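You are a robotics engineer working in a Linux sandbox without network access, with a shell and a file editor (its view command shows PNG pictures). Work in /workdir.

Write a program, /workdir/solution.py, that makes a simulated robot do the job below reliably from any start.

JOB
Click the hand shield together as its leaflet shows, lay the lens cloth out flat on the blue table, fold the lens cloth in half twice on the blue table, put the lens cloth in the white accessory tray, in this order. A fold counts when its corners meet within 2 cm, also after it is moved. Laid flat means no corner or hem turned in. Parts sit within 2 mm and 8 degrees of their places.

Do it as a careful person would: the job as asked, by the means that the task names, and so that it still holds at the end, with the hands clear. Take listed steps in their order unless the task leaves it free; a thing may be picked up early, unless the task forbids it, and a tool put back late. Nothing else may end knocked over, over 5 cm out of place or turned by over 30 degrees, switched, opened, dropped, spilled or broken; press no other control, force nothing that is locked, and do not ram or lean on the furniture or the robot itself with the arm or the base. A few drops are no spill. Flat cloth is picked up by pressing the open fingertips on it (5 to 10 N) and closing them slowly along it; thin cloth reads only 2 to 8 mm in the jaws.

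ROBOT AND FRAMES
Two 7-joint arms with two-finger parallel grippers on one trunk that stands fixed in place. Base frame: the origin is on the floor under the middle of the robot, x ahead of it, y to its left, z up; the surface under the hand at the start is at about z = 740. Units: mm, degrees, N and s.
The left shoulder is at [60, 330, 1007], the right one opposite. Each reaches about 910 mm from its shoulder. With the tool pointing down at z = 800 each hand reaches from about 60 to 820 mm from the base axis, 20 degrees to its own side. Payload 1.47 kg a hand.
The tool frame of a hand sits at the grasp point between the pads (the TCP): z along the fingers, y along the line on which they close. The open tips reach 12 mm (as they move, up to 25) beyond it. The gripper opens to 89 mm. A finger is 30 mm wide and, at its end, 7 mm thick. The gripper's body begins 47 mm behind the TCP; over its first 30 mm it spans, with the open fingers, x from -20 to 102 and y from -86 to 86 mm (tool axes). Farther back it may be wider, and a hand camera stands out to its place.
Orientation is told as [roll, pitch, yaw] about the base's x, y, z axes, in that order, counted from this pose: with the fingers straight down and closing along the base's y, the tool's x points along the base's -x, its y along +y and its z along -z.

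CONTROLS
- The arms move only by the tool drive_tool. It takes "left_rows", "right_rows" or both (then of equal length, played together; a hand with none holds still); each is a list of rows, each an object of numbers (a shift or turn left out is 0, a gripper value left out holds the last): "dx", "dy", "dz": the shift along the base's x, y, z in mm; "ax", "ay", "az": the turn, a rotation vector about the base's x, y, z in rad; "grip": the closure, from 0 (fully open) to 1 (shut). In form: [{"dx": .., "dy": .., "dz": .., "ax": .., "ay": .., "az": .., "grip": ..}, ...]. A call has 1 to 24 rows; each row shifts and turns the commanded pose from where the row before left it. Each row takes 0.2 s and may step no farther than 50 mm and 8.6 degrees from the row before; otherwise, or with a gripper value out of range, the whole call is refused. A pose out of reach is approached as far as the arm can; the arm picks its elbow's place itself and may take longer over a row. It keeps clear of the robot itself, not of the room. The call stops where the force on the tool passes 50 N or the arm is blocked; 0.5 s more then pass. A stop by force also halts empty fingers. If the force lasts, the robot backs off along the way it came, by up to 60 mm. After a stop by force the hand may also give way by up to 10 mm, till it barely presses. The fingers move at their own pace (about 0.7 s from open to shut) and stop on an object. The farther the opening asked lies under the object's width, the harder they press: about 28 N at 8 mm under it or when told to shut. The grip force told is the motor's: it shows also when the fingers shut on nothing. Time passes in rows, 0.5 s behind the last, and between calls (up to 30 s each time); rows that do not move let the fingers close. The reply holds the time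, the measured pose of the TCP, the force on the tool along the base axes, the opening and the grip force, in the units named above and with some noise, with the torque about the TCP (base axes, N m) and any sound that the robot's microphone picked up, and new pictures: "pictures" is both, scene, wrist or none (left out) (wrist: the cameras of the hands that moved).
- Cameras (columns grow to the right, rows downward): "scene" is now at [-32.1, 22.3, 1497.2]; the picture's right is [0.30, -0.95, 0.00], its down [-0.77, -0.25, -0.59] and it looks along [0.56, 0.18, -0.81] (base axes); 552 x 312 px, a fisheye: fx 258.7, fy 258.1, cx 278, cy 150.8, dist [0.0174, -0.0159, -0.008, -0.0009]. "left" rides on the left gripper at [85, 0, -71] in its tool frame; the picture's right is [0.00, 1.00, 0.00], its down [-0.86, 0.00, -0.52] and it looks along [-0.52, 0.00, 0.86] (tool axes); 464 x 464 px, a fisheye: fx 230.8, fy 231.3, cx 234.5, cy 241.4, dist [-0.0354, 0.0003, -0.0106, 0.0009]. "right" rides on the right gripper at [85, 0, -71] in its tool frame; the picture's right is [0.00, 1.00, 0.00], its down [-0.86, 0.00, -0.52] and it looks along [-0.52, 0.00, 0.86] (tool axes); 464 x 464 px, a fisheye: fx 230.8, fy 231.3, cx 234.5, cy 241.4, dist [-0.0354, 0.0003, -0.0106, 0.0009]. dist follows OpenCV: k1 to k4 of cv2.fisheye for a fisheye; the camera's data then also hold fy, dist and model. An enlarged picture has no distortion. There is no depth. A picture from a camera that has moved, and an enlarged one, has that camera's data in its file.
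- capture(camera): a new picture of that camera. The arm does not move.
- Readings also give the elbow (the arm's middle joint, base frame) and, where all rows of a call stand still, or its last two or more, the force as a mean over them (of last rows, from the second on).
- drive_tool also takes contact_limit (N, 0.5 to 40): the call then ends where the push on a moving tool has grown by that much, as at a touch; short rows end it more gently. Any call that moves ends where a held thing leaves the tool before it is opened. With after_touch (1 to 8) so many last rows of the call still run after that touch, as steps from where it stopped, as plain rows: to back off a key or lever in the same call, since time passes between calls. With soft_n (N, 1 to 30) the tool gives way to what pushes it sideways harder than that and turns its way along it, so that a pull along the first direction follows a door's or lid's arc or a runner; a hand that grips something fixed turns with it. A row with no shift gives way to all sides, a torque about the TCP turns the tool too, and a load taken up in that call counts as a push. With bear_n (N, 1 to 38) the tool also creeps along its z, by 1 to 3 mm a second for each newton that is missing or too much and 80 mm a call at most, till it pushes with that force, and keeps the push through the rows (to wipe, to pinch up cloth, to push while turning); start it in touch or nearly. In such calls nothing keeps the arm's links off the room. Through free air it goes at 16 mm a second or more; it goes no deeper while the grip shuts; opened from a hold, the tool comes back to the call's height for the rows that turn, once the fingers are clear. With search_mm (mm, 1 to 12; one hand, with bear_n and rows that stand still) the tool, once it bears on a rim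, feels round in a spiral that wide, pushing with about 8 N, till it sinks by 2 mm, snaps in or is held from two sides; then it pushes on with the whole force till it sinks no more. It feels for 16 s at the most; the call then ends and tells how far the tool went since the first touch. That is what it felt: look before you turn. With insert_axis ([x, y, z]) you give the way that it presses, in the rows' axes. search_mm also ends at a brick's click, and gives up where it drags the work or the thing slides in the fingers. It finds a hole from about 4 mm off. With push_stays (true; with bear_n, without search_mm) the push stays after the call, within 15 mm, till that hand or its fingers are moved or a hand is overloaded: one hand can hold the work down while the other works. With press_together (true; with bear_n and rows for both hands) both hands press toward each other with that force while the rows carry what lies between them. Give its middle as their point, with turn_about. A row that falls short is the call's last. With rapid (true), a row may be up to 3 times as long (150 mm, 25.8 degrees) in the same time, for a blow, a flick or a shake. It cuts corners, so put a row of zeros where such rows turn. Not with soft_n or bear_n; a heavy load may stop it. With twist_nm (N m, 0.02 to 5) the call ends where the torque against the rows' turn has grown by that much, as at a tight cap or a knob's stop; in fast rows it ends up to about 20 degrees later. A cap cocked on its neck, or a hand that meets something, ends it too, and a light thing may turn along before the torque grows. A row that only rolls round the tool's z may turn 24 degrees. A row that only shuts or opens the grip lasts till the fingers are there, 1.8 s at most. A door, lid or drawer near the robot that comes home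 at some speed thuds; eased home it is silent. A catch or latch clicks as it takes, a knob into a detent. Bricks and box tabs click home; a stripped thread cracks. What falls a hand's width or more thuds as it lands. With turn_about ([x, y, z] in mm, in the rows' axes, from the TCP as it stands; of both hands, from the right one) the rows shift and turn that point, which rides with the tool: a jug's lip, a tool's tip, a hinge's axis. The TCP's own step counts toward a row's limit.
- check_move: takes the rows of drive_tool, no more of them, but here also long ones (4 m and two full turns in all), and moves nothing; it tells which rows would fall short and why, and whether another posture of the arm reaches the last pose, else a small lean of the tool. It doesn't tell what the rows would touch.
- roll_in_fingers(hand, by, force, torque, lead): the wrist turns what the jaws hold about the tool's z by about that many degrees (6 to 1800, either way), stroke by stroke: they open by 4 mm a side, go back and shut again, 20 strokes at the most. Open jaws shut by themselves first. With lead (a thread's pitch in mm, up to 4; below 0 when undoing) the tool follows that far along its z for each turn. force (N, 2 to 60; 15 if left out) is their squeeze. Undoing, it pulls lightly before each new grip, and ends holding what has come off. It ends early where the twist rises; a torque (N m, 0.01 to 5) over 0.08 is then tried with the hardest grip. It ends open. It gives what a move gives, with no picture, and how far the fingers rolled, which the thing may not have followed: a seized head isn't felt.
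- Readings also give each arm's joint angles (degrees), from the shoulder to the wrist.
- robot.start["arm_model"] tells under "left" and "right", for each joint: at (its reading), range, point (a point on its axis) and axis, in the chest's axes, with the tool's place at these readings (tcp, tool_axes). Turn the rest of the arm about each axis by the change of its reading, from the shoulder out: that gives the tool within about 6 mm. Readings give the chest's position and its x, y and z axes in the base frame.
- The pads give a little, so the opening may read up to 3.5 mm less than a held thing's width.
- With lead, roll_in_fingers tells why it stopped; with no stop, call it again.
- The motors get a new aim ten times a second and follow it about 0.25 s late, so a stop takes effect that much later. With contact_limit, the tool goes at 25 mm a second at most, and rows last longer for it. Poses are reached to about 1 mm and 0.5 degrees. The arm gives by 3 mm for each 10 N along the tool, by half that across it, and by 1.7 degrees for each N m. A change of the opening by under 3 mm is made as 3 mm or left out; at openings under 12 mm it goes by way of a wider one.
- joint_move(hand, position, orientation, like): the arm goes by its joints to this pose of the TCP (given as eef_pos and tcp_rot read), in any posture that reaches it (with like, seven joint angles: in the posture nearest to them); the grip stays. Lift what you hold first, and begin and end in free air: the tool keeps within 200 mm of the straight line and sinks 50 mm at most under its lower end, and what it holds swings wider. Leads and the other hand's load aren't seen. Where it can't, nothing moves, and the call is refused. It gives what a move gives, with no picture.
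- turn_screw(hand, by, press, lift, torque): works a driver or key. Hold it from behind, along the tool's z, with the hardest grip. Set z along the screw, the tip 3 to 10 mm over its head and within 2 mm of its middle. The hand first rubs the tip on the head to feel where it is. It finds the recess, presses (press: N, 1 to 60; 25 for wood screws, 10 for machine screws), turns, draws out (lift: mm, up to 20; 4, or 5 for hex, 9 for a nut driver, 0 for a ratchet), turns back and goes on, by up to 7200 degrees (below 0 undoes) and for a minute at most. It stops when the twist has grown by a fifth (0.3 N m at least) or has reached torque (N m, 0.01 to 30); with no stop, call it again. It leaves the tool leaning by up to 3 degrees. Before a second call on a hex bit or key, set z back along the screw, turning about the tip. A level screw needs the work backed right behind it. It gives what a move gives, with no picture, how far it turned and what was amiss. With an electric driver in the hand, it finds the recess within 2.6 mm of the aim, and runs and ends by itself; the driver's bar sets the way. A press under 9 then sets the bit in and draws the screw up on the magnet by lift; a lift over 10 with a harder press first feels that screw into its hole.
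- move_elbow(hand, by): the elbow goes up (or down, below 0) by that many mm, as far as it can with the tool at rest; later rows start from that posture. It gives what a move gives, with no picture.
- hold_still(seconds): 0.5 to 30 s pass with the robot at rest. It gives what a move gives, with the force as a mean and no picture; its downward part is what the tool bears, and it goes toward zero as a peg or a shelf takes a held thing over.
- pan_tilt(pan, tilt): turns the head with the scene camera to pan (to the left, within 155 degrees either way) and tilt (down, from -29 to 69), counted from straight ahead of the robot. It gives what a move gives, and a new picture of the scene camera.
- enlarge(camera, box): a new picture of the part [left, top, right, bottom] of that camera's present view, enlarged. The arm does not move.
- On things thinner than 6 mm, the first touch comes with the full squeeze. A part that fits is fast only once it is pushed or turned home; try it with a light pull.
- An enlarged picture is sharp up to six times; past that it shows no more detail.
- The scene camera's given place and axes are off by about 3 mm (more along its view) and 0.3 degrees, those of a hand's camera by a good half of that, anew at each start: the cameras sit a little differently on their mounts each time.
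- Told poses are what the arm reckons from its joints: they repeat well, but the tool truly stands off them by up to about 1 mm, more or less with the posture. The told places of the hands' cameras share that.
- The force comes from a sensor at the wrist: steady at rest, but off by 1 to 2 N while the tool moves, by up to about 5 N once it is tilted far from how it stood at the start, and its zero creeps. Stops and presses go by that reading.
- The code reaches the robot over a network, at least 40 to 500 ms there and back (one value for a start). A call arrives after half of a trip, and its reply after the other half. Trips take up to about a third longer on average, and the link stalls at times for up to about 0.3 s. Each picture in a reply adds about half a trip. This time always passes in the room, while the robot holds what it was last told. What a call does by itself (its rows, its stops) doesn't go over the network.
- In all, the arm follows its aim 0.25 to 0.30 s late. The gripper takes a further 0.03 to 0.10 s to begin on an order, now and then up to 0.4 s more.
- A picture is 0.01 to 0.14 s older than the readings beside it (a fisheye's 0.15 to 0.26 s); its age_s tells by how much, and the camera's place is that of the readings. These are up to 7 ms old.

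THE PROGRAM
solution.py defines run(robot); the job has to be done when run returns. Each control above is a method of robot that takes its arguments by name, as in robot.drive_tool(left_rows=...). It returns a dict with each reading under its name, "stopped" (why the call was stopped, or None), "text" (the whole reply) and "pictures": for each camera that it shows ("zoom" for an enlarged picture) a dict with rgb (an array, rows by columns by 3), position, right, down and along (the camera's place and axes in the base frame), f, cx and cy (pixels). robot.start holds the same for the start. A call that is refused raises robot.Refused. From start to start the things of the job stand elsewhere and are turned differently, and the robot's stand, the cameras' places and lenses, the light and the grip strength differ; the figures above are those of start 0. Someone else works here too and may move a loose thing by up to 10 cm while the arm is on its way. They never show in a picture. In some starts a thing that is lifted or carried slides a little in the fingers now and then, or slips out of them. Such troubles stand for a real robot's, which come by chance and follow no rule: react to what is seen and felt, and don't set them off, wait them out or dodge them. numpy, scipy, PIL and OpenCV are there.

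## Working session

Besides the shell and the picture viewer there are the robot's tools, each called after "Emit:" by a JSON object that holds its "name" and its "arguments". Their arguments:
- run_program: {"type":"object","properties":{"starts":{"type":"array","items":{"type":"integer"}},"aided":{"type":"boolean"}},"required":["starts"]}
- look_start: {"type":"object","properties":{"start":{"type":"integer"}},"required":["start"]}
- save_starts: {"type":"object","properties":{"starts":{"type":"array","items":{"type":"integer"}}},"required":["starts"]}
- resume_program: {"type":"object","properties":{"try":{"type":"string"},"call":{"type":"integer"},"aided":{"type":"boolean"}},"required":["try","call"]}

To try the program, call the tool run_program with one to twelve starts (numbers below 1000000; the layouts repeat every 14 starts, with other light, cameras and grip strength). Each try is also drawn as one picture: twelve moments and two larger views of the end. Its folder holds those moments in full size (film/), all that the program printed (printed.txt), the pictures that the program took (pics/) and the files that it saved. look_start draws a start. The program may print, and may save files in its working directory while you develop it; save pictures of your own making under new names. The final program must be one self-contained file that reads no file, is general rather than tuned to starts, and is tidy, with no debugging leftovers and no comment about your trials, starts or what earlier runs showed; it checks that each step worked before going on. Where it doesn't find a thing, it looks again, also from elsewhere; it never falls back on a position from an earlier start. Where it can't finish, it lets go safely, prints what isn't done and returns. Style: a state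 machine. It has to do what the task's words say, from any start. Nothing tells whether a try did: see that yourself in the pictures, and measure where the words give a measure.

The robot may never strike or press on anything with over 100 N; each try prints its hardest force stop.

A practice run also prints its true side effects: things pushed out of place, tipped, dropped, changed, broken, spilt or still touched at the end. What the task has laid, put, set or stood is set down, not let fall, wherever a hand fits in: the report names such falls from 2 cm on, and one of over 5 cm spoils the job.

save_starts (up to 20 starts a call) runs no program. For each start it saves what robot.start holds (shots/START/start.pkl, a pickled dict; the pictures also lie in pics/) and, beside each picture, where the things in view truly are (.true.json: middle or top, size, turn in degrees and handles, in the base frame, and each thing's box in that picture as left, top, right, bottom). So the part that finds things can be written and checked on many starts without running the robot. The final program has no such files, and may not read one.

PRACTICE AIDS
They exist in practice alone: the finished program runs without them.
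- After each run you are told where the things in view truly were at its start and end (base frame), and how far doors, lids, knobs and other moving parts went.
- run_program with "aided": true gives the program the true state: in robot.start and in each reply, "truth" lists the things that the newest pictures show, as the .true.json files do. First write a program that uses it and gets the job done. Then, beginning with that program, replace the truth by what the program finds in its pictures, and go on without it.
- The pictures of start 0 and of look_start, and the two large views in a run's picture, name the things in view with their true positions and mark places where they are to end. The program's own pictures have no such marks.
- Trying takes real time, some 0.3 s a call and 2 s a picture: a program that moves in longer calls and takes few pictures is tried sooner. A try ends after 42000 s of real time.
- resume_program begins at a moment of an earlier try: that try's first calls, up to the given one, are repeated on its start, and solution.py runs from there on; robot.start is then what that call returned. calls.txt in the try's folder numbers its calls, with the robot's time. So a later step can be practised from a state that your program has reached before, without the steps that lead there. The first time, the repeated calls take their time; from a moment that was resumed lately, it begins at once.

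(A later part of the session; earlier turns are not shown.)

```bash
cd /workdir; cat dev/vis.py
```

```text
# ---------------------------------------------------------------- finding rigid things

def shades(rgb):
    return np.moveaxis(cv2.GaussianBlur(rgb.astype(np.float32), (0, 0), 0.6), 2, 0)


def cyan(rgb):
    r, g, b = shades(rgb)
    return (g + b) / 2 - r


def green(rgb):
    r, g, b = shades(rgb)
    return g - r - b / 2


def amber(rgb):
    r, g, b = shades(rgb)
    return np.minimum(r, g) - b


def not_red(rgb):
    r, g, _ = shades(rgb)
    return np.minimum(g - r, 0)


def black(rgb):
    return -shades(rgb).max(0)


def red(rgb):
    r, g, b = shades(rgb)
    return r > 1.4 * np.maximum(g, b) + 5


def biggest(mask):
    labels, count = ndimage.label(mask)
    return labels == 1 + np.bincount(labels.ravel())[1:].argmax() if count else mask


def block(x, y, z, bevel=0.0):
    """The corners of a box with these spans, its edges cut back by bevel."""
    corners = np.array([[a, b, c] for a in x for b in y for c in z], float)
    inward = np.sign(corners.mean(0) - corners) * bevel
    return np.concatenate([corners + inward * (1 - keep) for keep in np.eye(3)]) if bevel else corners


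def slab(long, wide, low, high):
    return block((-long / 2, long / 2), (-wide / 2, wide / 2), (low, high))


def edge(a, b, outward, spacing=1.5):
    """Samples along a straight edge, as rows of point, direction and outward vector."""
    a, b = np.array(a, float), np.array(b, float)
    count = max(1, int(length(b - a) / spacing))
    return np.array([[a + (k + 0.5) / count * (b - a), unit(b - a), outward] for k in range(count)], float)


def edge_marks(pic, image, edges, pose, reach):
    """Where the image falls most steeply across each edge sample: pixels, normals and the fall."""
    here = project(pic, pose(edges[:, 0]))
    along, outward = (project(pic, pose(edges[:, 0] + 0.1 * edges[:, k])) - here for k in (1, 2))
    normal = along[:, ::-1] * [-1, 1] / np.maximum(np.linalg.norm(along, axis=1), 1e-9)[:, None]
    normal *= np.sign((normal * outward).sum(1))[:, None]
    steps = np.arange(-reach - 2, reach + 2.01, 0.25)
    spots = here[:, None] + steps[:, None] * normal[:, None]
    profile = ndimage.map_coordinates(image, [spots[..., 1], spots[..., 0]], order=1, mode="nearest")
    fall = -4 * ndimage.gaussian_filter1d(profile, 2.5, order=1, mode="nearest")[:, 8:-8]
    return here + steps[8:-8][fall.argmax(1), None] * normal, normal, fall.max(1)


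def align(views, edges_of, pose, free, reaches, least=3.0):
    """Move a model's edges onto those in the (picture, image) views: the pose, and the share that fits."""
    def moved(values):
        by = np.zeros(6)
        by[list(free)] = values
        return pose.nudged(by)

    def misses(values):
        trial = moved(values)
        return strong * np.concatenate([((project(pic, trial(edges[:, 0])) - pixels) * normal).sum(1)
                                        for pic, edges, pixels, normal, _ in marks])

    for reach in reaches:
        marks = []
        for pic, image in views:
            edges = edges_of(pic, pose)
            marks.append((pic, edges, *edge_marks(pic, image, edges, pose, reach)))
        strong = np.concatenate([mark[4] > least for mark in marks])
        found = optimize.least_squares(lambda values: np.r_[misses(values), 0.02 * values], np.zeros(len(free)),
                                       loss="cauchy", f_scale=reach / 5, max_nfev=20)
        pose = moved(found.x)
    return pose, float(np.mean(strong & (np.abs(found.fun[:len(strong)]) < reaches[-1] / 2)))


class Model:
    """A rigid thing made of convex blocks, with the shade that sets it off from its surroundings."""

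    def __init__(self, name, shade, blocks, gap=0.0):
        self.name, self.shade, self.blocks, self.gap = name, shade, blocks, gap
        self.size = np.concatenate(blocks).max(0) * [2, 2, 1]

    def edges(self, pic, pose):
        """Samples of the outline that this camera sees."""
        eye = pose.inverse()(pic["position"])
        view = frame(-eye, np.cross(eye, [0.3, 1, 0.1]))
        def flatten(points):
            local = (points - eye) @ view
            return (100 * local[..., :2] / local[..., 2:]).astype(np.float32)
        hulls = [corners[cv2.convexHull(flatten(corners), returnPoints=False).ravel()] for corners in self.blocks]
        samples = []
        for hull in hulls:
            others = [flatten(other) for other in hulls if other is not hull]
            for a, b in zip(hull, np.roll(hull, 1, 0)):
                outward = unit(np.cross(a - eye, b - eye))
                samples += [s for s in edge(a, b, outward * np.sign(outward @ (a - hull.mean(0))))
                            if abs(s[0, 0]) >= self.gap / 2
                            and all(cv2.pointPolygonTest(other, flatten(s[0]).tolist(), True) < -0.3 for other in others)]
        return np.array(samples)

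    def fit(self, pic, pose, free=(0, 1, 5), reaches=(8, 4, 2, 1.5), front=np.inf):
        """The pose and the share of the outline that fits; with front, of so many mm at the +x end alone."""
        def edges_of(view, trial):
            edges = self.edges(view, trial)
            return edges[edges[:, 0, 0] > self.size[0] / 2 - front]
        scale = pic["f"] / length(pic["position"] - pose.origin)
        return align([(pic, self.shade(pic["rgb"]))], edges_of, pose, free, [max(2, r * scale) for r in reaches])

    def stances(self, guess):
        """The ways in which it may rest at a guessed place, each with the freedoms that this leaves."""
        yield guess, (0, 1, 5)

    def locate(self, pic, guess):
        """The best fit near a guess; a tilted or raised pose is taken only where it fits clearly better."""
        fits = []
        for stance, free in self.stances(guess):
            flat, share = self.fit(pic, stance, free, (11, 7, 3, 1.5))
            loose, loose_share = self.fit(pic, flat, range(6), (4, 3, 2, 1.5))
            fits.append((loose, loose_share) if loose_share > share + 0.1 else (flat, share))
        return max(fits, key=lambda fit: fit[1])

    def guesses(self, plan, allowed, count=3):
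        """The level poses at which the plan shows this thing's oblong best."""
        image = self.shade(plan.rgb)
        middle = (np.array(image.shape[::-1]) - 1) / 2
        best, best_yaw = np.zeros(image.shape), np.zeros(image.shape)
        for yaw in range(0, 180, 6):
            spin = cv2.getRotationMatrix2D(tuple(middle), -yaw, 1)
            turned = cv2.warpAffine(image, spin, image.shape[::-1], borderMode=cv2.BORDER_REPLICATE)
            sides = []
            for axis in (0, 1):
                half, span = round(self.size[axis] / 2 / plan.step), round(0.9 * self.size[1 - axis] / plan.step)
                slope = np.clip(ndimage.gaussian_filter1d(turned, 0.8, axis, order=1), -15, 15)
                sides += [np.roll(ndimage.uniform_filter1d(ndimage.maximum_filter1d(s * slope, 4, axis), span, 1 - axis), s * half, axis)
                          for s in (-1, 1)]
            score = cv2.warpAffine(np.mean(sides, 0) + np.min(sides, 0), spin, image.shape[::-1], flags=cv2.WARP_INVERSE_MAP)
            best_yaw[score > best] = yaw
            best = np.maximum(best, score)
        best = ndimage.gaussian_filter(best, 1.0) * (allowed & plan.seen)
        poses = []
        for _ in range(count):
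            cell = np.unravel_index(best.argmax(), best.shape)
            if best[cell] < 4:
                break
            poses.append(level([plan.x[cell], plan.y[cell]], plan.z - self.size[2], best_yaw[cell]))
            best[np.hypot(plan.x - plan.x[cell], plan.y - plan.y[cell]) < 35] = 0
        return poses


class GripModel(Model):
    """The grip has a foot at one end, and may have fallen on its side."""

    def stances(self, guess):
        for yaw in (guess.yaw, guess.yaw + 180):
            upright = level(guess.origin, guess.origin[2], yaw)
            yield upright, (0, 1, 5)
            for roll in (90, -90):
                for middle in (12, 30):
                    yield upright.nudged([0, 0, 14, roll, 0, 0]).nudged([0, 0, -middle, 0, 0, 0]), (0, 2, 4)


def calibrate(arm):
    """Find where the hand's camera truly sits from how it sees the open fingers."""
    half = arm.opening / 2
    edges = np.concatenate([e for s in (-1, 1) for e in (
        edge([15, s * (half + 7.29), -2], [15, s * (half + 7.29), 9], [0, s, 0], 0.6),
        edge([14, s * (half + 3.5), 12.55], [14, s * (half + 6), 12.55], UP, 0.2),
        edge([-11, s * half, 11.98], [11, s * half, 11.98], UP, 1),
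        edge([-15.06, s * half, -12], [-15.06, s * half, 7], [-1, 0, 0], 1))])
    arm.lens, views = arm.rig.capture(arm.name), []
    for box in ([95, 270, 175, 350], [294, 270, 374, 350]):
        pic = mounted(arm.rig.enlarge(arm.name, box), Pose(np.zeros(3)))
        views.append((pic, -60 * np.log(shades(pic["rgb"]).max(0) + 20)))
    fingers, share = align(views, lambda pic, pose: edges, Pose(np.zeros(3)), (0, 1, 2), (40, 12, 4, 2), 1.5)
    if share > 0.2 and length(fingers.origin) < 9:
        arm.eye = CAMERA_IN_TOOL - fingers.origin + [0.35, 0.1, -2.2]


CLEAR = Model("clear cover glass", cyan, [slab(108.4, 51.4, 0, 3)])
FILTER = Model("dark green filter glass", green, [slab(108, 51, 2.5, 3)])
RETAINER = Model("yellow retainer", amber, [slab(108.3, 51.3, 0, 12)])
GRIP = GripModel("black grip", black, [block((-55, 55), (-14, 14), (20, 42), 4.5), block((15, 55), (-14.2, 14.2), (0, 20)),
                                       block((-32, -20), (-6, 6), (0, 20))])
HOLDER = Model("window holder", not_red, [slab(115.2, 58.2, 18.2, 18.5)], gap=40)
SOCKET = Model("grip socket", not_red, [slab(47.2, 35.2, 9.2, 9.5)])
```

```bash
cd /workdir; cat dev/asm.py; cat dev/top_asm.py; cat dev/dbg.py
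```

```text
# ---------------------------------------------------------------- the hand shield

FLIP = np.diag([1.0, -1.0, -1.0])
BOARD = TABLE + 10
SHELL_FLOOR = BOARD + 3
CLEARANCE = BOARD + 48
HOVER = 5.0


class Part:
    """A part of the shield: the height at which it waits, how it lies in the fingers and where it goes."""

    def __init__(self, model, mount, rest, seat, depth, ahead=0.0, play=(1.7, 3.0), snaps=False):
        self.model, self.mount, self.rest, self.play, self.snaps = model, mount, rest, play, snaps
        self.width = model.size[1] - 0.3
        self.seat = Pose([-ahead, 0, seat])
        self.hold = Pose([-ahead, 0, depth], FLIP)
        self.rim = mount.size[2] - seat


PARTS = (Part(CLEAR, HOLDER, BOARD + 8, 5.5, 21),
         Part(FILTER, HOLDER, BOARD + 8, 8.5, 21),
         Part(CLEAR, HOLDER, BOARD + 8, 11.5, 21),
         Part(RETAINER, HOLDER, BOARD, 15, 26, play=(2.0, 4.0), snaps=True),
         Part(GRIP, SOCKET, BOARD, 0, 47, ahead=35, play=(8.0, 8.0), snaps=True))


def raised(pose, by):
    return Pose(pose.origin + by * UP, pose.axes)


def handy(arm, hands, bias=0.0):
    """Of several poses of the tool, the one for which the wrist turns least."""
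    return min(hands, key=lambda hand: abs(wrap(hand.yaw - bearing(hand.origin - arm.model.shoulder) - bias)))


class Shield:
    """Finding the shield's parts and putting them in."""

    def __init__(self, rig):
        self.rig, self.todo = rig, list(PARTS)
        self.middle = self.spot_shell()
        self.arm, self.helper = (rig.left, rig.right) if self.middle[1] > 110 else (rig.right, rig.left)
        self.mounts, self.overview, self.emptied, self.surveys = {}, None, [], 0
        self.found = self.held = None
        self.snapped = False

    @property
    def part(self):
        return self.todo[0]

    @property
    def place(self):
        """Where the present part belongs."""
        return self.mounts[self.part.mount] @ self.part.seat

    def spot_shell(self):
        """The middle of the red shell, as the head sees it."""
        for pan in (None, 15, -15, 40):
            if pan is not None:
                for arm in self.rig.arms:
                    arm.park()
                self.rig.robot.pan_tilt(pan=pan, tilt=54)
            plan = Plan(self.rig.capture("scene"), (600, 100), (300, 550), BOARD + 15, 4.0)
            shell = biggest(ndimage.binary_opening(red(plan.rgb) & plan.seen, iterations=2))
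            if shell.sum() * plan.step ** 2 > 38000:
                return np.array([plan.x[shell].mean(), plan.y[shell].mean()])
        raise Trouble("the shield's shell is not in sight")

    def survey(self):
        """Look over the board from high up, each time from another place, and find the holder and the socket."""
        offset = ((-50, -85), (-90, -20), (-60, -170), (-130, -90))[self.surveys % 4]
        self.surveys += 1
        axes = tool(180, 8, 0)
        self.arm.travel(at(self.middle + offset, TABLE + 370) - axes @ CAMERA_IN_TOOL, axes, 70)
        self.overview, self.emptied = self.arm.look(), []
        plan = Plan(self.overview, self.middle, 260, SHELL_FLOOR + HOLDER.size[2], 2.0)
        shell = ndimage.binary_fill_holes(biggest(ndimage.binary_opening(red(plan.rgb), iterations=2)))
        fits = [HOLDER.locate(self.overview, guess) for guess in HOLDER.guesses(plan, shell)]
        holder, share = max(fits, key=lambda fit: fit[1], default=(None, 0))
        if share < 0.55:
            raise Trouble("the window holder is not in sight")
        self.middle = np.array([plan.x[shell].mean(), plan.y[shell].mean()])
        outward = bearing(holder.origin[:2] - self.middle)
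        ahead = outward + wrap(holder.yaw + 90 - outward, 180)
        self.mounts[HOLDER] = level(holder.origin, holder.origin[2], ahead - 90 * self.arm.side)
        self.mounts[SOCKET] = level(holder.origin[:2] - 100 * heading(ahead), holder.origin[2], ahead)

    def look_down(self, target, yaw):
        """A picture from 160 mm straight over a point, with the camera toward a bearing."""
        axes = tool(yaw + 180)
        self.arm.travel(target + 160 * UP - axes @ CAMERA_IN_TOOL, axes)
        return self.arm.look()

    def measure_mount(self):
        """Measure the present part's holder or socket from above; gives the picture."""
        model = self.part.mount
        guess = self.mounts[model]
        pic = self.look_down(guess(model.size * UP), guess.yaw)
        pose, share = model.fit(pic, guess, reaches=(6, 3, 2, 1.5))
        if share < 0.45:
            raise Trouble(f"the {model.name} is not where it was")
        self.mounts[model] = pose
        return pic

    def find(self):
        """Pick the part out in the overview and measure it from nearby."""
        part, model = self.part, self.part.model
        plan = Plan(self.overview, self.middle + [-40, -70], 340, part.rest + model.size[2], 2.0)
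        allowed = plan.x > self.middle[0] - 330
        for place in self.emptied:
            allowed &= np.hypot(plan.x - place[0], plan.y - place[1]) > 25
        fits = [model.locate(self.overview, guess) for guess in model.guesses(plan, allowed, 4)]
        fits = [(pose, share) for pose, share in fits if share > 0.6 and self.is_part(self.overview, pose)]
        if not fits:
            raise Trouble(f"the {model.name} is not in sight")
        # The first clear glass is the one nearer to the holder; the second must not be taken for the first.
        distance_counts = {PARTS[0]: -0.001, PARTS[2]: 0.001}.get(part, 0)
        pose, _ = max(fits, key=lambda fit: fit[1] + distance_counts * length(fit[0].origin - self.place.origin))
        centre = pose(model.size * UP / 2)
        aside = [-60, 0, 10] if model is GRIP else np.zeros(3)
        pic = self.look_down(centre + aside, self.grasp(pose).yaw)
        self.found, share = model.locate(pic, level(centre, part.rest, pose.yaw))
        if share < 0.65 or not self.is_part(pic, self.found):
            raise Trouble(f"the {model.name} is not where it was")

    def is_part(self, pic, pose):
        """The glasses are of one size: the filter is green, and so is only a clear one that lies on it."""
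        r, g, b = np.median(Plan(pic, pose.origin, 15, pose.origin[2], 3.0).rgb.reshape(-1, 3), axis=0)
        is_green, in_holder = g > 1.2 * max(r, b), length(pose.origin - self.mounts[HOLDER].origin) < 45
        if self.part.model is CLEAR:
            return not is_green or (in_holder and self.part is PARTS[2] and pose.origin[2] > SHELL_FLOOR + 13)
        return is_green or self.part.model is not FILTER

    def grasp(self, pose):
        """The tool's pose for taking the part where it lies."""
        turns = (0,) if self.part.model is GRIP and pose.tilt < 45 else (0, 180)
        hands = [pose.nudged([0, 0, 0, 0, 0, yaw]) @ self.part.hold.inverse() for yaw in turns]
        return handy(self.arm, hands, -35 * self.arm.side)

    def take(self, arm, hand, width):
        """Go down over a thing with the tool at this pose and shut the fingers on it."""
        along = hand.axes[:, 2]
        over = hand.origin - 45 * along
        arm.travel(at(over, max(over[2], CLEARANCE + 25)), hand.axes, width + (22 if self.part.snaps else 15))
        arm.move(hand.origin - 22 * along)
        if arm.feel(hand.origin):
            if length(arm.position - hand.origin) > 9:
                raise Trouble("the fingers came down on something")
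            arm.move(arm.aim - 3.5 * along)
        arm.drive(STILL[:1] + arm.rows(opening=width - (12 if self.part.snaps else 5)))
        if not arm.holds(width):
            raise Trouble(f"the {self.part.model.name} is not in the fingers")

    def pick(self):
        """Take the part; tells whether it is already over its seat."""
        hand = self.grasp(self.found)
        self.take(self.arm, hand, self.part.width)
        self.held, self.found = self.part.hold, hand @ self.part.hold
        self.emptied.append(self.found.origin)
        return self.part.snaps and length(self.found.origin - self.place.origin) < 4

    def carry(self, hand):
        """Lift what is held over the shell's walls and bring it above a pose of the tool."""
        arm, height = self.arm, CLEARANCE + max(self.held.origin[2], 23)
        arm.move(at(arm.aim, max(height, arm.aim[2])), speed=160)
        arm.travel(at(hand.origin, height), hand.axes)

    def set_down(self, place):
        arm, hand = self.arm, place @ self.held.inverse()
        self.carry(hand)
        arm.move(hand.origin + 16 * UP)
        arm.feel(hand.origin - 12 * UP, 2.5)
        self.let_go()

    def let_go(self):
        arm, self.held = self.arm, None
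        arm.drive(arm.rows(opening=arm.opening + 12) + arm.rows(at(arm.aim, CLEARANCE + 45)))

    def stand_up(self):
        """The helper lifts the fallen grip by one end and hands it over, to be set down on its foot."""
        arm, helper, lying = self.arm, self.helper, self.found
        side_up = np.sign(lying.axes[2, 1])
        ends = [Pose([x, 13 * side_up, 21], frame(np.array([0, -side_up, 0]), UP * np.sign(x) * side_up)) for x in (-26, 35)]
        lying = Pose(lying([0, 0, 21]), turn(UP, lying.yaw) @ turn([1, 0, 0], 90 * side_up)).nudged([0, 0, -21, 0, 0, 0])
        hand = handy(helper, [lying @ end for end in ends])
        giving = lying.inverse() @ hand
        held = Pose([-35, 0, 47], FLIP if giving.origin[0] < 0 else DOWN)
        meetings = [level([430, 40 * arm.side], TABLE + 200, yaw + 90 * (1 + arm.side * side_up))
                    .nudged([0, 0, 0, 45 * side_up, 0, 0]) for yaw in (-25, 25)]
        meeting = max(meetings, key=lambda grip: min(helper.model.ease(grip @ giving), arm.model.ease(grip @ held.inverse())))
        arm.park()
        self.take(helper, hand, GRIP.size[2])
        helper.move(helper.aim + 90 * UP)
        giving = meeting @ giving
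        helper.travel(giving.origin, giving.axes)
        self.take(arm, meeting @ held.inverse(), self.part.width)
        self.held = held
        helper.drive(helper.rows(opening=72) + helper.rows(helper.aim - 90 * giving.axes[:, 2]))
        helper.park()
        front = self.mounts[SOCKET].nudged([-116, 0, BOARD - SHELL_FLOOR, 0, 0, 0])
        spots = [front.nudged([0, 0, 0, 0, 0, yaw]) @ held.inverse() for yaw in (90, -90)]
        self.found = handy(arm, spots) @ held
        self.set_down(self.found)

    def size_up(self):
        """Bring the part over the shell and see how it lies in the fingers; tells whether that will do."""
        arm, part = self.arm, self.part
        self.carry(self.place @ part.hold.inverse() @ part.seat.inverse())
        guess = arm.pose @ part.hold
        pic = arm.look(guess(block((15 if part.model is GRIP else -65, 68), (-36, 36), (-5, 15))))
        if part.model is GRIP:
            pose, share = GRIP.fit(pic, guess, (0, 1, 2), (10, 6, 3, 1.5, 1), front=8)
        else:
            pose, share = part.model.fit(pic, guess, (0, 1, 2, 4), (8, 4, 2, 1.5, 1))
        if share < 0.35:
            return False
        self.held = arm.pose.inverse() @ pose
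        slide = part.hold.inverse() @ self.held
        return abs(slide.origin[0]) < part.play[0] and abs(slide.origin[2]) < part.play[1] and slide.tilt < 3

    def line_up(self):
        """Hold the part just over the rim and compare its front end with the mount's in one picture."""
        arm, part = self.arm, self.part
        hover = raised(self.place @ self.held.inverse(), part.rim + HOVER)
        arm.drive(arm.rows(at(hover.origin, arm.aim[2]), hover.axes) + arm.rows(hover.origin + 10 * UP))
        if arm.feel(hover.origin):
            raise Trouble(f"the {part.model.name} touched before the rim")
        arm.drive(STILL)
        mount, size = self.mounts[part.mount], part.mount.size
        pic = arm.look(mount(block((size[0] / 2 - 30, size[0] / 2 + 12), (-size[1] / 2 - 9, size[1] / 2 + 9), (0, size[2]))))
        mount, share = part.mount.fit(pic, mount, (0, 1), (4, 2, 1, 0.7), front=10)
        if share < 0.5:
            raise Trouble(f"the {part.mount.name} is not where it was")
        self.mounts[part.mount] = mount
        pose, share = part.model.fit(pic, arm.pose @ self.held, (0,), (1.6, 1, 0.7), front=1)
        if share > 0.5:
            self.held = arm.pose.inverse() @ pose

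    def enter(self):
        """Dip the part below the rim. Where it catches, the torque tells on which side."""
        arm, part = self.arm, self.part
        hover = raised(self.place @ self.held.inverse(), part.rim + HOVER)
        dip = (HOVER + (4.5 if part.snaps else 2.5)) * UP
        for _ in range(5):
            arm.home_in(hover)
            force, torque = arm.force, arm.torque
            arm.drive(arm.rows(arm.aim - dip, speed=20) + STILL + STILL)
            force = arm.force - force
            torque = arm.torque - torque - np.cross(-self.held.origin[2] * UP, force)
            lever = np.array([-torque[1], torque[0]]) / max(force[2], 1)
            if force[2] < 1.3 or (part.model is RETAINER and length(lever) < 12):
                return
            arm.drive(arm.rows(arm.aim + dip) + STILL)
            hover = Pose(hover.origin - at(0.8 * unit(lever), 0), hover.axes)
        raise Trouble(f"the {part.model.name} does not go in")

    def seat(self):
        """Lower the part to its seat, and press it home if it is one that snaps in."""
        arm, part = self.arm, self.part
        depth = (self.place @ self.held.inverse()).origin[2]
        if arm.force[2] < 3:
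            arm.feel(arm.aim - (arm.position[2] - depth + 3) * UP, 3.0)
        if arm.position[2] > depth + (4.5 if part.snaps else 2.5):
            raise Trouble(f"the {part.model.name} jams")
        if part.snaps:
            self.snapped = self.press()
        self.let_go()

    def press(self):
        """Push harder step by step until it snaps. The arm gives outward under load, so the push leans inward."""
        arm, snapped = self.arm, False
        start, top = arm.position, arm.position[2]
        push = 0.35 * unit(at(arm.model.shoulder - start, 0)) - UP
        for force in (20, 29, 35, 40, 44, 46):
            step = 0.62 * (force - arm.force[2]) * push + 0.15 * at(arm.force, 0)
            snapped = "snap" in arm.drive(arm.rows(arm.aim + step, speed=30) + STILL)["text"]
            if snapped or arm.position[2] < top - 5:
                break
        arm.drive(arm.rows(at(start, arm.position[2]), speed=40) + STILL[:1])
        return snapped

    def check(self):
        """Look whether the present part sits in its place, and if so tick it off."""
        part = self.part
        if part.model is GRIP:
            pic = self.look_down(self.place([0, 55, 30]), self.place.yaw)
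        else:
            pic = self.measure_mount()
        pose, share = part.model.fit(pic, self.place, reaches=(3, 2, 1.8))
        error = self.place.inverse() @ pose
        if share > 0.6 and length(error.origin) < 3 and abs(error.yaw) < 4 and (self.snapped or not part.snaps):
            self.todo.pop(0)
            self.snapped = False
            return True
        return False
State = Enum("State", "PREPARE SURVEY FIND_PART STAND_GRIP_UP PICK_PART LINE_UP SEAT_PART CHECK_PART DONE GIVE_UP")


class Job:
    def __init__(self, robot):
        self.rig, self.shield, self.troubles, self.doubt = Rig(robot), None, 0, False

    def run(self):
        state = State.PREPARE
        while state not in (State.DONE, State.GIVE_UP):
            try:
                log('==', state.name)
                state = getattr(self, state.name.lower())()
            except (Trouble, self.rig.robot.Refused) as trouble:
                print(state.name, trouble); log('!!', trouble)
                state = self.recover()
        print(state.name, self.rig.last['t'])

    def prepare(self):
        for arm in self.rig.arms:
            calibrate(arm); log('lens', arm.name, np.round(arm.eye - CAMERA_IN_TOOL, 2))
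        self.shield = Shield(self.rig)
        self.shield.helper.park()
        return State.SURVEY

    def survey(self):
        self.shield.survey()
        if self.doubt:
            self.doubt = False
            if self.shield.check():
                return self.next_part()
        else:
            self.shield.measure_mount()
        return State.FIND_PART

    def next_part(self):
        if not self.shield.todo:
            return State.DONE
        if self.shield.part.mount is SOCKET:
            self.shield.measure_mount()
        return State.FIND_PART

    def find_part(self):
        self.shield.find()
        return State.STAND_GRIP_UP if self.shield.part.model is GRIP and self.shield.found.tilt > 45 else State.PICK_PART

    def stand_grip_up(self):
        self.shield.stand_up()
        return State.SURVEY

    def pick_part(self):
        return State.SEAT_PART if self.shield.pick() else State.LINE_UP

    def line_up(self):
        if not self.shield.size_up():
            raise Trouble("the part has slid in the fingers")
        self.shield.line_up()
        self.shield.enter()
        return State.SEAT_PART

    def seat_part(self):
        self.shield.seat()
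        return State.CHECK_PART

    def check_part(self):
        if not self.shield.check():
            raise Trouble("the part does not sit in its place")
        return self.next_part()

    def recover(self):
        self.troubles += 1
        shield = self.shield
        for _ in range(3):
            try:
                for arm in self.rig.arms:
                    arm.sync()
                if shield.held is not None and shield.arm.holds(shield.part.width):
                    shield.set_down(shield.found)
                else:
                    shield.let_go()
                shield.helper.park()
                break
            except (Trouble, self.rig.robot.Refused) as t:
                log('!! again', t)
        self.doubt = True
        return State.SURVEY if self.troubles < 5 else State.GIVE_UP


def run(robot):
    Job(robot).run()
# ---- development only
import os, pickle
def log(*a):
    with open('log.txt', 'a') as f: print(*a, file=f)
def keep(name, obj):
    pickle.dump(obj, open(name + '.pkl', 'wb'))
def truth(o, name):
    for t in o.get('truth') or []:
        if t['name'] == name: return t
_note = Rig.note
def _n(self, r):
    _note(self, r)
    s = 't%.1f' % r.get('t', -1)
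    for a in self.arms:
        k = np.r_[a.position * 8, a.opening, a.axes.ravel() * 50, a.force]
        if np.abs(getattr(a, '_k', 1e9) - k).max() > 1.5:
            a._k = k
            s += f" {a.name[0]} {a.reading('eef_pos')} {a.reading('tcp_rot')} F{a.reading('wrist_force')} T{a.reading('torque')} w{a.opening}/{a.reading('grasp_force')} J{[int(j) for j in a.reading('joint angles')]}".replace(', ', ',')
    known = ('t:', 'left_', 'right_', 'chest', 'head', 'pictures', 'left joints', 'right joints', 'stops so')
    extra = [l for l in r.get('text', '').split('\n') if not l.startswith(known)]
    log(s, str(r.get('stopped') or '')[:70], ' | '.join(l[:200] for l in extra if l != r.get('stopped')))
    return r
Rig.note = _n
SEEN = {'n': 0, 'truth': None}
def _cap(self, camera):
    r = self.robot.capture(camera=camera); SEEN['truth'] = r.get('truth'); return r['pictures'][camera]
def _enl(self, camera, box):
    r = self.robot.enlarge(camera=camera, box=box); SEEN['truth'] = r.get('truth'); return r['pictures']['zoom']
Rig.capture, Rig.enlarge = _cap, _enl
_look = Arm.look
def _l(self, points=None):
    import inspect
    pic = _look(self, points); SEEN['n'] += 1
    names = [f.function for f in inspect.stack()[1:3]]; tag = '%03d_%s' % (SEEN['n'], names[1] if names[0] in ('look_down', 'see') else names[0])
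    keep('p_' + tag, (pic, self.position, self.axes, self.opening, SEEN['truth']))
    log('  pic', tag, *[f"{t['name'].split()[1]}{t['centre']}y{t['yaw']}t{t['tilt']}".replace('.0', '').replace(', ', ',') for t in SEEN['truth'] or [] if any(k in t['name'] for k in ('glass', 'shield'))] if LOG_PARTS else [])
    return pic
Arm.look = _l
LOG_PARTS = True
_fit = Model.fit
def _f(self, pic, pose, free=(0, 1, 5), reaches=(8, 4, 2, 1.5), front=np.inf):
    import inspect
    p, s = _fit(self, pic, pose, free, reaches, front)
    if inspect.stack()[1].function != 'locate':
        d = pose.inverse() @ p; log('    fit', self.name, np.round(p.origin, 1), 'yaw %.1f' % p.yaw, 'moved', np.round(d.origin, 2), np.round(np.degrees(rotvec(d.axes)), 1), 'share %.2f' % s)
    return p, s
Model.fit = _f
_loc = Model.locate
def _lc(self, pic, guess):
    p, s = _loc(self, pic, guess); log('    locate', self.name, np.round(p(self.size * UP / 2), 1), 'yaw %.1f tilt %.1f share %.2f' % (p.yaw, p.tilt, s)); return p, s
Model.locate = _lc
```

```bash
cd /workdir; for s in 42; do echo "=== $s"; cut -c1-330 runs/026_start$s/log.txt | sed 's/ J\[[-0-9,]*\]//g; s/ T\[[-0-9.,]*\]//g' | head -150; done
```

```text
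=== 42
== PREPARE
lens left [-0.44  1.   -0.06]
lens right [-0.67 -1.96  1.15]
t7.8 l [461.7,345.7,991.8] [0.0,0.0,0.0] F[0.3,0.2,0.0] w88.8/0.1 r [329.0,-479.8,1020.7] [-0.2,0.2,-179.8] F[0.0,0.3,-0.1] w88.8/0.1  
== SURVEY
t8.7  
t12.1 l [431.4,133.0,1028.0] [0.0,7.9,-179.9] F[-0.2,0.1,0.2] w88.8/0.0 r [329.2,-479.8,1020.6] [-0.2,0.2,-179.8] F[0.1,0.3,-0.3] w88.8/0.1  
t13.4 l [431.4,133.0,1028.0] [0.0,7.9,180.0] F[0.0,-0.1,0.1] w70.0/0.1  
  pic 001_survey cover[640,12,759]y-90t0 green[560,12,759]y-90t0 cover[480,12,759]y-90t0 glass[360,-14,756]y65t0 shield[346,214,762]y180t104 shield[554,208,766]y-90t0
    locate window holder [597.3 206.4 771.7] yaw 88.5 tilt 5.5 share 0.98
    locate window holder [572.4 237.1 762.2] yaw 0.3 tilt 0.0 share 0.30
    locate window holder [563.8 158.3 789.3] yaw 179.5 tilt 5.5 share 0.49
t17.6 l [600.5,290.9,869.6] [-0.1,0.0,88.4] F[0.2,-0.4,-0.1] w70.0/0.0  
  pic 002_measure_mount cover[640,12,759]y-90t0 green[560,12,759]y-90t0 cover[480,12,759]y-90t0 glass[360,-14,756]y65t0 shield[346,214,762]y180t104 shield[554,208,766]y-90t0 leaflet[833,427,873]y-97t0
    fit window holder [600.  204.  762.5] yaw -88.4 moved [1.61 2.25 0.  ] [0.  0.  3.1] share 0.39
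!! the window holder is not where it was
t19.4 l [599.5,291.2,842.3] [0.0,0.0,88.5] F[0.3,-0.2,0.0] w82.0/0.1  
t20.7 l [599.6,291.1,842.7] [-0.1,0.0,88.5] F[0.3,-0.3,0.0] w82.0/0.1 r [330.2,-479.8,1019.6] [0.3,-0.2,179.7] F[-0.2,-0.2,-0.4] w88.8/0.0  
== SURVEY
t24.2 l [395.0,190.1,1027.8] [0.0,8.1,-179.9] F[0.5,-0.1,-0.2] w70.0/0.0  
  pic 003_survey cover[640,12,759]y-90t0 green[560,12,759]y-90t0 cover[480,12,759]y-90t0 glass[360,-14,756]y65t0 shield[346,214,762]y180t104 shield[554,208,766]y-90t0
    locate window holder [597.5 208.3 768.6] yaw 87.2 tilt 12.9 share 0.97
    locate window holder [572.7 236.9 762.2] yaw 0.6 tilt 0.0 share 0.30
    locate window holder [624.3 180.1 762.2] yaw 179.9 tilt 0.0 share 0.29
t28.4 l [603.7,292.1,866.3] [0.0,0.1,87.2] F[0.2,0.2,0.1] w70.0/0.1  
  pic 004_measure_mount cover[640,12,759]y-90t0 green[560,12,759]y-90t0 cover[480,12,759]y-90t0 glass[360,-14,756]y65t0 shield[346,214,762]y180t104 shield[554,208,766]y-90t0 leaflet[833,427,873]y-97t0
    fit window holder [600.2 205.6 759.6] yaw -89.1 moved [1.55 1.02 0.  ] [0.  0.  3.7] share 0.47
    fit clear cover glass [600.6 202.8 765.1] yaw -84.7 moved [2.84 0.39 0.  ] [0.  0.  4.4] share 0.19
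== FIND_PART
    locate clear cover glass [479.5  19.7 774.1] yaw 89.8 tilt 3.2 share 0.98
    locate clear cover glass [560.   12.1 759.5] yaw 89.8 tilt 0.0 share 0.95
    locate clear cover glass [634.7  17.3 770.3] yaw 90.9 tilt 3.8 share 0.98
    locate clear cover glass [598.9 217.3 745. ] yaw 91.3 tilt 11.8 share 0.66
t31.4 l [633.4,101.9,858.6] [0.2,0.1,90.7] F[0.0,0.1,0.1] w70.0/0.1  
  pic 005_find cover[640,12,759]y-90t0 green[560,12,759]y-90t0 cover[480,12,759]y-90t0 glass[360,-14,756]y65t0 shield[346,214,762]y180t104 shield[554,208,766]y-90t0 leaflet[833,427,873]y-97t0
    locate clear cover glass [640.1  11.9 759.5] yaw 89.8 tilt 0.0 share 0.99
== PICK_PART
t33.5 l [640.4,11.5,823.1] [0.2,0.1,89.8] F[0.3,-0.1,0.0] w66.1/0.1 r [330.0,-480.0,1019.6] [0.3,-0.2,179.7] F[0.2,0.0,-0.6] w88.8/0.1  
t35.1 l [641.6,10.8,801.5] [0.2,0.1,89.8] F[0.3,-0.1,0.1] w66.1/0.0 r [330.2,-479.8,1019.6] [0.3,-0.2,179.7] F[0.1,-0.1,-0.7] w88.8/0.0  
t36.9 l [640.5,11.5,778.9] [0.3,0.1,89.8] F[0.1,-0.3,0.2] w66.1/0.1  
t39.5 l [640.7,11.4,779.0] [0.2,0.1,89.8] F[0.2,-0.4,1.7] w50.7/16.1  
== LINE_UP
t40.6 l [639.9,12.2,820.4] [0.3,0.1,89.8] F[0.0,-0.2,-0.2] w50.7/16.5  
t42.7 l [600.1,205.5,820.5] [0.2,0.1,91.0] F[0.1,-0.1,0.0] w50.7/16.2  
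  pic 006_size_up cover[600,206,801]y-89t1 green[560,12,759]y-90t0 cover[480,12,759]y-90t0 glass[360,-14,756]y65t0 shield[346,214,762]y180t104 shield[554,208,766]y-90t0 leaflet[833,427,873]y-97t0
    fit clear cover glass [600.2 206.2 800.4] yaw -89.0 moved [-0.71  0.14  0.89] [0.  0.2 0. ] share 0.95
t44.1 l [600.6,204.5,812.0] [0.1,0.4,90.9] F[0.3,-0.3,-0.1] w50.7/16.8 r [330.2,-480.0,1019.7] [0.3,-0.2,179.7] F[-0.1,-0.1,-0.8] w88.8/0.1  
t45.3 l [600.4,205.3,802.7] [0.1,0.5,91.0] F[0.2,-0.2,0.1] w50.7/16.3  
t46.4 l [600.4,205.2,803.0] [0.1,0.5,90.9] F[0.3,-0.1,-0.1] w50.7/15.6  
  pic 007_line_up cover[601,205,783]y-89t1 green[560,12,759]y-90t0 cover[480,12,759]y-90t0 glass[360,-14,756]y65t0 shield[346,214,762]y180t104 shield[554,208,766]y-90t0 leaflet[833,427,873]y-97t0
    fit window holder [600.4 206.5 759.6] yaw -89.1 moved [-0.91  0.18  0.  ] [0. 0. 0.] share 0.52
    fit clear cover glass [600.5 206.7 782.9] yaw -89.1 moved [-0.99 -0.    0.  ] [0. 0. 0.] share 0.93
t48.6 l [600.5,204.7,795.0] [0.1,0.5,90.9] F[0.2,-0.2,0.1] w50.7/15.8  
== SEAT_PART
t49.8 l [600.6,204.6,794.7] [0.1,0.5,90.9] F[0.0,0.0,0.6] w50.7/16.4 stopped in row 2 (left hand): the force on the tool changed by as much 
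!! the clear cover glass jams
t50.9 l [600.5,204.9,821.5] [0.1,0.5,91.0] F[0.1,0.1,-0.1] w50.7/16.2  
t53.0 l [639.7,9.7,820.6] [-0.1,0.1,90.0] F[0.1,0.2,0.1] w50.7/16.8  
t54.7 l [640.8,9.7,794.8] [-0.1,0.1,90.0] F[0.2,0.1,0.0] w50.7/15.8 r [330.2,-479.8,1019.6] [0.3,-0.2,179.7] F[0.0,0.0,-0.8] w88.8/0.2  
t56.5 l [640.0,9.9,779.2] [-0.1,0.1,90.0] F[0.2,0.5,0.7] w50.7/15.9 stopped in row 6 (left hand): the force on the tool changed by as much 
t58.0 l [639.5,10.2,841.6] [0.0,0.1,90.0] F[0.0,0.1,-0.7] w63.3/0.2  
t59.4 l [640.3,9.8,842.9] [-0.1,0.1,90.0] F[0.1,0.2,0.1] w63.3/0.1  
== SURVEY
t63.5 l [424.9,38.5,1027.2] [0.3,7.9,179.9] F[0.0,0.0,0.2] w70.3/0.1  
  pic 008_survey cover[640,10,759]y-90t0 green[560,12,759]y-90t0 cover[480,12,759]y-90t0 glass[360,-14,756]y65t0 shield[346,214,762]y180t104 shield[554,208,766]y-90t0
    locate window holder [595.7 201.2 776.8] yaw 88.7 tilt 3.8 share 0.98
    locate window holder [572.7 238.1 762.2] yaw -0.4 tilt 0.0 share 0.31
    locate window holder [513.  154.8 788.2] yaw 109.6 tilt 28.7 share 0.37
t67.7 l [597.4,285.8,874.5] [0.2,0.3,88.3] F[0.2,-0.2,0.1] w70.3/0.2  
  pic 009_measure_mount cover[640,10,759]y-90t0 green[560,12,759]y-90t0 cover[480,12,759]y-90t0 glass[360,-14,756]y65t0 shield[346,214,762]y180t104 shield[554,208,766]y-90t0 leaflet[833,427,873]y-97t0
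    fit window holder [597.7 202.4 767.5] yaw -90.2 moved [-1.84  1.77  0.  ] [0.  0.  1.2] share 0.47
    fit clear cover glass [597.5 205.4 773. ] yaw -90.2 moved [-2.93 -0.21  0.  ] [ 0.  0. -0.] share 0.41
== FIND_PART
    locate clear cover glass [481.   13.1 771.9] yaw 89.6 tilt 7.1 share 0.98
    locate clear cover glass [637.9  11.3 766.1] yaw 90.3 tilt 3.9 share 1.00
    locate clear cover glass [560.3  12.6 759.5] yaw 89.8 tilt 0.0 share 0.99
    locate clear cover glass [500.9 185.2 743.1] yaw 90.0 tilt 4.4 share 0.60
t70.8 l [636.4,95.9,854.6] [-0.1,0.1,90.2] F[0.1,0.0,0.3] w70.3/0.1 r [330.0,-480.0,1019.7] [-0.1,-0.2,-179.8] F[0.0,0.3,-0.6] w88.8/0.0  
  pic 010_find cover[640,10,759]y-90t0 green[560,12,759]y-90t0 cover[480,12,759]y-90t0 glass[360,-14,756]y65t0 shield[346,214,762]y180t104 shield[554,208,766]y-90t0 leaflet[833,427,873]y-97t0
    locate clear cover glass [640.2  10.3 759.5] yaw 89.8 tilt 0.0 share 1.00
== PICK_PART
t72.8 l [638.9,10.2,823.4] [0.2,0.2,89.8] F[0.2,-0.1,0.4] w66.4/0.0 r [330.0,-479.8,1019.7] [-0.1,-0.2,-179.8] F[0.0,-0.1,-0.3] w88.8/0.0  
t73.9 l [639.5,10.8,800.2] [0.3,0.2,89.8] F[0.0,0.0,0.1] w66.4/0.1  
t75.6 l [639.5,10.5,778.4] [0.3,0.2,89.8] F[0.4,-0.1,0.4] w66.4/0.0  
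t77.1 l [639.6,10.4,778.7] [0.2,0.2,89.8] F[0.4,0.2,0.3] w50.7/18.7  
== LINE_UP
t78.2 l [639.2,10.9,820.2] [0.3,0.1,89.9] F[0.1,0.1,0.0] w50.7/18.3  
t80.3 l [597.3,202.2,820.0] [0.2,0.1,89.8] F[0.2,-0.2,0.1] w50.7/18.9  
  pic 011_size_up cover[597,202,801]y-90t0 green[560,12,759]y-90t0 cover[480,12,759]y-90t0 glass[360,-14,756]y65t0 shield[346,214,762]y180t104 shield[554,208,766]y-90t0 leaflet[833,427,873]y-97t0
    fit clear cover glass [597.2 202.5 800.1] yaw -90.2 moved [-0.32  0.01  1.14] [-0.   0.4  0. ] share 0.88
t81.8 l [597.3,201.9,820.0] [0.2,0.1,89.7] F[0.2,-0.3,0.0] w50.7/18.5  
t82.9 l [596.7,201.8,810.5] [0.2,0.1,89.8] F[0.1,0.1,0.1] w50.7/19.1  
t84.0  
  pic 012_line_up cover[597,202,791]y-90t0 green[560,12,759]y-90t0 cover[480,12,759]y-90t0 glass[360,-14,756]y65t0 shield[346,214,762]y180t104 shield[554,208,766]y-90t0 leaflet[833,427,873]y-97t0
    fit window holder [595.7 203.9 767.5] yaw -90.2 moved [-1.41 -1.97  0.  ] [0. 0. 0.] share 0.74
    fit clear cover glass [596.5 203.3 790.6] yaw -90.3 moved [-1.08 -0.   -0.  ] [0. 0. 0.] share 0.93
t85.6 l [596.6,202.5,810.4] [0.1,0.6,89.7] F[0.2,0.1,0.0] w50.7/18.5  
t86.9 l [595.4,202.5,811.3] [0.1,0.6,89.8] F[0.3,0.1,0.2] w50.7/18.5  
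t88.8 l [595.7,202.1,803.2] [0.1,0.6,89.7] F[0.2,-0.2,0.1] w50.7/19.0  
== SEAT_PART
t90.3 l [596.1,202.8,794.5] [-0.3,0.5,89.8] F[0.3,-0.2,1.0] w50.7/19.1 stopped in row 3 (left hand): the force on the tool changed by as much 
t92.1 l [595.2,202.8,842.9] [-0.4,0.5,89.8] F[0.3,0.0,0.2] w63.3/0.0  
== CHECK_PART
t93.6 l [595.2,288.8,875.2] [0.2,0.1,89.8] F[0.1,-0.2,0.4] w63.3/0.1  
  pic 013_measure_mount cover[596,203,773]y-90t0 green[560,12,759]y-90t0 cover[480,12,759]y-90t0 glass[360,-14,756]y65t0 shield[346,214,762]y180t104 shield[554,208,766]y-90t0 leaflet[833,427,873]y-97t0
    fit window holder [598.7 202.7 767.5] yaw -88.8 moved [1.13 3.04 0.  ] [0.  0.  1.3] share 0.43
!! the window holder is not where it was
t95.3 l [595.4,289.5,843.5] [0.2,0.1,89.8] F[0.2,-0.4,0.4] w75.3/0.1 r [330.1,-479.5,1019.7] [-0.1,-0.2,-179.8] F[0.0,-0.2,-0.3] w88.8/0.0  
t96.6 l [595.1,289.1,843.3] [0.2,0.1,89.8] F[0.4,-0.3,0.3] w75.3/0.1  
== SURVEY
t99.9 l [355.6,122.8,1027.3] [-0.1,7.6,-179.8] F[0.2,-0.3,0.4] w70.0/0.1  
  pic 014_survey cover[596,203,773]y-90t0 green[560,12,759]y-90t0 cover[480,12,759]y-90t0 glass[360,-14,756]y65t0 shield[346,214,762]y180t104 shield[554,208,766]y-90t0
    locate window holder [591.6 203.1 776.7] yaw 88.1 tilt 6.2 share 0.93
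    locate window holder [615.3 163.6 754.9] yaw 165.8 tilt 21.8 share 0.38
    locate window holder [572.6 236.1 762.2] yaw 0.9 tilt 0.0 share 0.35
t104.1 l [595.8,287.0,874.4] [0.0,0.0,88.1] F[0.2,0.0,0.4] w70.0/0.0 r [330.3,-480.5,1019.8] [-0.1,-0.2,179.7] F[0.2,0.3,0.0] w88.8/0.0  
  pic 015_measure_mount cover[596,203,773]y-90t0 green[560,12,759]y-90t0 cover[480,12,759]y-90t0 glass[360,-14,756]y65t0 shield[346,214,762]y180t104 shield[554,208,766]y-90t0 leaflet[833,427,873]y-97t0
    fit window holder [597.4 202.6 767.5] yaw -90.2 moved [-0.23  4.97  0.  ] [0.  0.  1.8] share 0.45
!! the window holder is not where it was
t105.7 l [595.8,288.3,844.1] [0.0,0.0,88.2] F[0.0,-0.1,0.1] w82.0/0.1 r [330.3,-480.3,1019.8] [-0.1,-0.2,179.7] F[0.0,0.3,-0.1] w88.8/0.0  
t107.0 l [595.0,287.1,843.7] [-0.1,0.0,88.1] F[-0.1,-0.2,0.2] w82.0/0.1 r [329.9,-479.4,1019.9] [-0.1,0.3,-179.8] F[0.3,0.3,-0.4] w88.8/0.1  
== SURVEY
t110.5 l [434.6,126.4,1027.9] [0.0,7.6,179.9] F[0.3,0.2,0.4] w70.0/0.0  
  pic 016_survey cover[596,203,773]y-90t0 green[560,12,759]y-90t0 cover[480,12,759]y-90t0 glass[360,-14,756]y65t0 shield[346,214,762]y180t104 shield[554,208,766]y-90t0
    locate window holder [595.8 203.8 774.7] yaw 89.3 tilt 3.0 share 0.92
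    locate window holder [571.6 237.2 762.2] yaw -0.6 tilt 0.0 share 0.29
    locate window holder [573.4 181.1 762.2] yaw 172.5 tilt 0.0 share 0.30
t114.5 l [597.6,289.4,872.8] [-0.1,-0.4,89.3] F[0.0,0.0,0.4] w70.0/0.0 r [329.8,-479.5,1020.1] [-0.1,0.3,-179.8] F[-0.3,0.3,-0.3] w88.8/0.0  
  pic 017_measure_mount cover[596,203,773]y-90t0 green[560,12,759]y-90t0 cover[480,12,759]y-90t0 glass[360,-14,756]y65t0 shield[346,214,762]y180t104 shield[554,208,766]y-90t0 leaflet[833,427,873]y-97t0
    fit window holder [599.  203.2 765.4] yaw -89.2 moved [0.19 2.94 0.  ] [0.  0.  1.5] share 0.47
    fit clear cover glass [596.6 203.  770.9] yaw -90.5 moved [ 0.15 -2.48  0.  ] [ 0.   0.  -1.3] share 0.76
== FIND_PART
    locate dark green filter glass [560.   12.8 759.5] yaw 89.6 tilt 0.0 share 1.00
    locate dark green filter glass [597.  202.1 783.6] yaw 87.1 tilt 12.9 share 0.87
    locate dark green filter glass [478.5  11.6 750. ] yaw 90.5 tilt 10.1 share 0.94
    locate dark green filter glass [355.6 214.5 768.1] yaw 69.1 tilt 75.4 share 0.71
t117.6 l [561.0,98.5,848.6] [-0.1,-0.4,89.3] F[0.2,0.1,0.6] w70.0/0.0 r [329.6,-479.7,1020.0] [-0.1,0.3,-179.8] F[-0.5,0.5,-0.5] w88.8/0.1  
  pic 018_find cover[596,203,773]y-90t0 green[560,12,759]y-90t0 cover[480,12,759]y-90t0 glass[360,-14,756]y65t0 shield[346,214,762]y180t104 shield[554,208,766]y-90t0 leaflet[833,427,873]y-97t0
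    locate dark green filter glass [560.1  11.7 759.5] yaw 89.8 tilt 0.0 share 0.92
== PICK_PART
t119.5 l [560.2,12.2,823.9] [-0.1,-0.4,89.9] F[0.0,0.1,0.8] w66.1/0.1  
t120.4 l [560.9,12.2,801.8] [-0.1,-0.3,89.9] F[0.4,-0.2,0.7] w66.1/0.0 r [329.8,-479.5,1020.0] [-0.1,0.3,-179.8] F[-0.1,0.0,-0.4] w88.8/0.0  
t122.1 l [560.8,12.7,779.2] [-0.1,-0.4,89.9] F[0.0,-0.1,0.4] w66.1/0.1  
t124.1 l [560.7,12.8,779.3] [-0.1,-0.4,89.9] F[0.1,0.0,0.5] w50.7/16.7  
== LINE_UP
t125.2 l [560.3,12.5,820.9] [0.0,-0.4,89.8] F[-0.1,-0.2,-0.2] w50.7/16.7  
t127.3 l [599.2,203.6,821.6] [-0.2,-0.2,90.9] F[0.3,0.0,0.2] w50.7/16.3  
  pic 019_size_up cover[596,203,773]y-90t0 green[599,203,802]y-89t1 cover[480,12,759]y-90t0 glass[360,-14,756]y65t0 shield[346,214,762]y180t104 shield[554,208,766]y-90t0 leaflet[833,427,873]y-97t0
    fit dark green filter glass [599.3 203.2 800.1] yaw -89.1 moved [ 0.5   0.   -0.54] [-0.  0.  0.] share 0.72
t128.8 l [599.4,203.8,820.4] [-0.2,-0.2,90.9] F[0.2,0.1,0.1] w50.7/17.0  
```

```bash
cd /workdir; cat dev/v11.py; ls runs/026_start42
```

```text
import sys, glob, pickle, json; sys.path.insert(0, '/workdir')
import solution as S; S.log = lambda *a: None
from solution import *
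from PIL import Image
np.set_printoptions(suppress=True, precision=2, linewidth=200)
def load(path):
    p = json.load(open(path.replace('.png', '.json')))
    for k in ('position', 'right', 'down', 'along', 'dist'):
        if k in p: p[k] = np.array(p[k])
    p['rgb'] = np.array(Image.open(path).convert('RGB')); return p
def tile(ims, cols, out='/workdir/pics/m.png'):
    h = max(i.shape[0] for i in ims); w = max(i.shape[1] for i in ims)
    W = np.zeros((h * ((len(ims) + cols - 1) // cols), w * min(cols, len(ims)), 3), np.uint8)
    for k, i in enumerate(ims): W[k // cols * h:k // cols * h + i.shape[0], k % cols * w:k % cols * w + i.shape[1]] = i
    Image.fromarray(W).save(out)
def eye_of(run, left):
    z = sorted(glob.glob(run + '/pics/*_zoom.png'))[:4]; z = z[:2] if left else z[2:]
    class A: opening = 88.8; name = ''; eye = None
    class R:
        capture = lambda c: None
        enlarge = lambda c, b: load(z.pop(0))
    A.rig = R; calibrate(A); return A.eye
def draw(im, pic, model, pose, front=1e9, colour=(0, 255, 0)):
    e = model.edges(pic, pose); e = e[e[:, 0, 0] > model.size[0] / 2 - front]
    for q in project(pic, pose(e[:, 0])): cv2.circle(im, tuple(np.round(q).astype(int).tolist()), 1, colour, -1)
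    return im
def tr(T, name, near=None): return min((t for t in T if name in t['name']), key=lambda t: 0 if near is None else length(near - t['centre']))
if __name__ == '__main__':
  ims = []
  for run in sorted(glob.glob('/workdir/runs/025_start*')):
    eye = eye_of(run, int(run[-2:]) % 14 in (0, 2, 3, 6, 9, 10)); print(run, eye - CAMERA_IN_TOOL)
    for f in sorted(glob.glob(run + '/p_*.pkl')):
        pic, P, R, w, T = pickle.load(open(f, 'rb')); pic['position'] = P + R @ eye; hand = Pose(P, R); tag = f.split('/')[-1][2:-4]
        if tag[:3] in ('002', '003'):
            m, t = (HOLDER, np.array(tr(T, 'hand sh')['centre']) + [46, 0, -13]) if tag[:3] == '002' else (CLEAR, np.array(tr(T, 'cover', pic['position'])['centre']) - UP)
            p, s = m.fit(pic, level(t, t[2], 90)); print('  ', tag, p.origin - t, round(p.yaw, 2), round(s, 2))
        if 'size_up' in tag or 'line_up' in tag:
            t = tr(T, 'glass', P); m = CLEAR if 'cover' in t['name'] else FILTER; g = hand @ PARTS[0].hold
            p, s = m.fit(pic, g, (0, 1, 2, 4), (8, 4, 2, 1.5, 1)); d = g.inverse() @ p
            print('  ', tag, m.name[:5], 'fit', d.origin, np.degrees(rotvec(d.axes))[1].round(1), round(s, 2), 'true', g.inverse()(t['centre']) - 1.5 * UP)
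            if 'line_up' in tag:
                c = np.array(tr(T, 'hand sh')['centre']); h, s = HOLDER.fit(pic, level(c[:2] + [46, 0], 753, g.yaw), (0, 1), (4, 2, 1, .7), front=10); print('      holder', h.origin - c - [46, 0, -13], s)
                ims.append(draw(draw(pic['rgb'].copy(), pic, m, p), pic, HOLDER, h, 10, (255, 255, 0)))
  tile(ims, 4)
calls.txt
film
film.png
log.txt
p_001_survey.pkl
p_002_measure_mount.pkl
p_003_survey.pkl
p_004_measure_mount.pkl
p_005_find.pkl
p_006_size_up.pkl
p_007_line_up.pkl
p_008_survey.pkl
p_009_measure_mount.pkl
p_010_find.pkl
p_011_size_up.pkl
p_012_line_up.pkl
p_013_measure_mount.pkl
p_014_survey.pkl
p_015_measure_mount.pkl
p_016_survey.pkl
p_017_measure_mount.pkl
p_018_find.pkl
p_019_size_up.pkl
p_020_line_up.pkl
pics
printed.txt
solution.py
```

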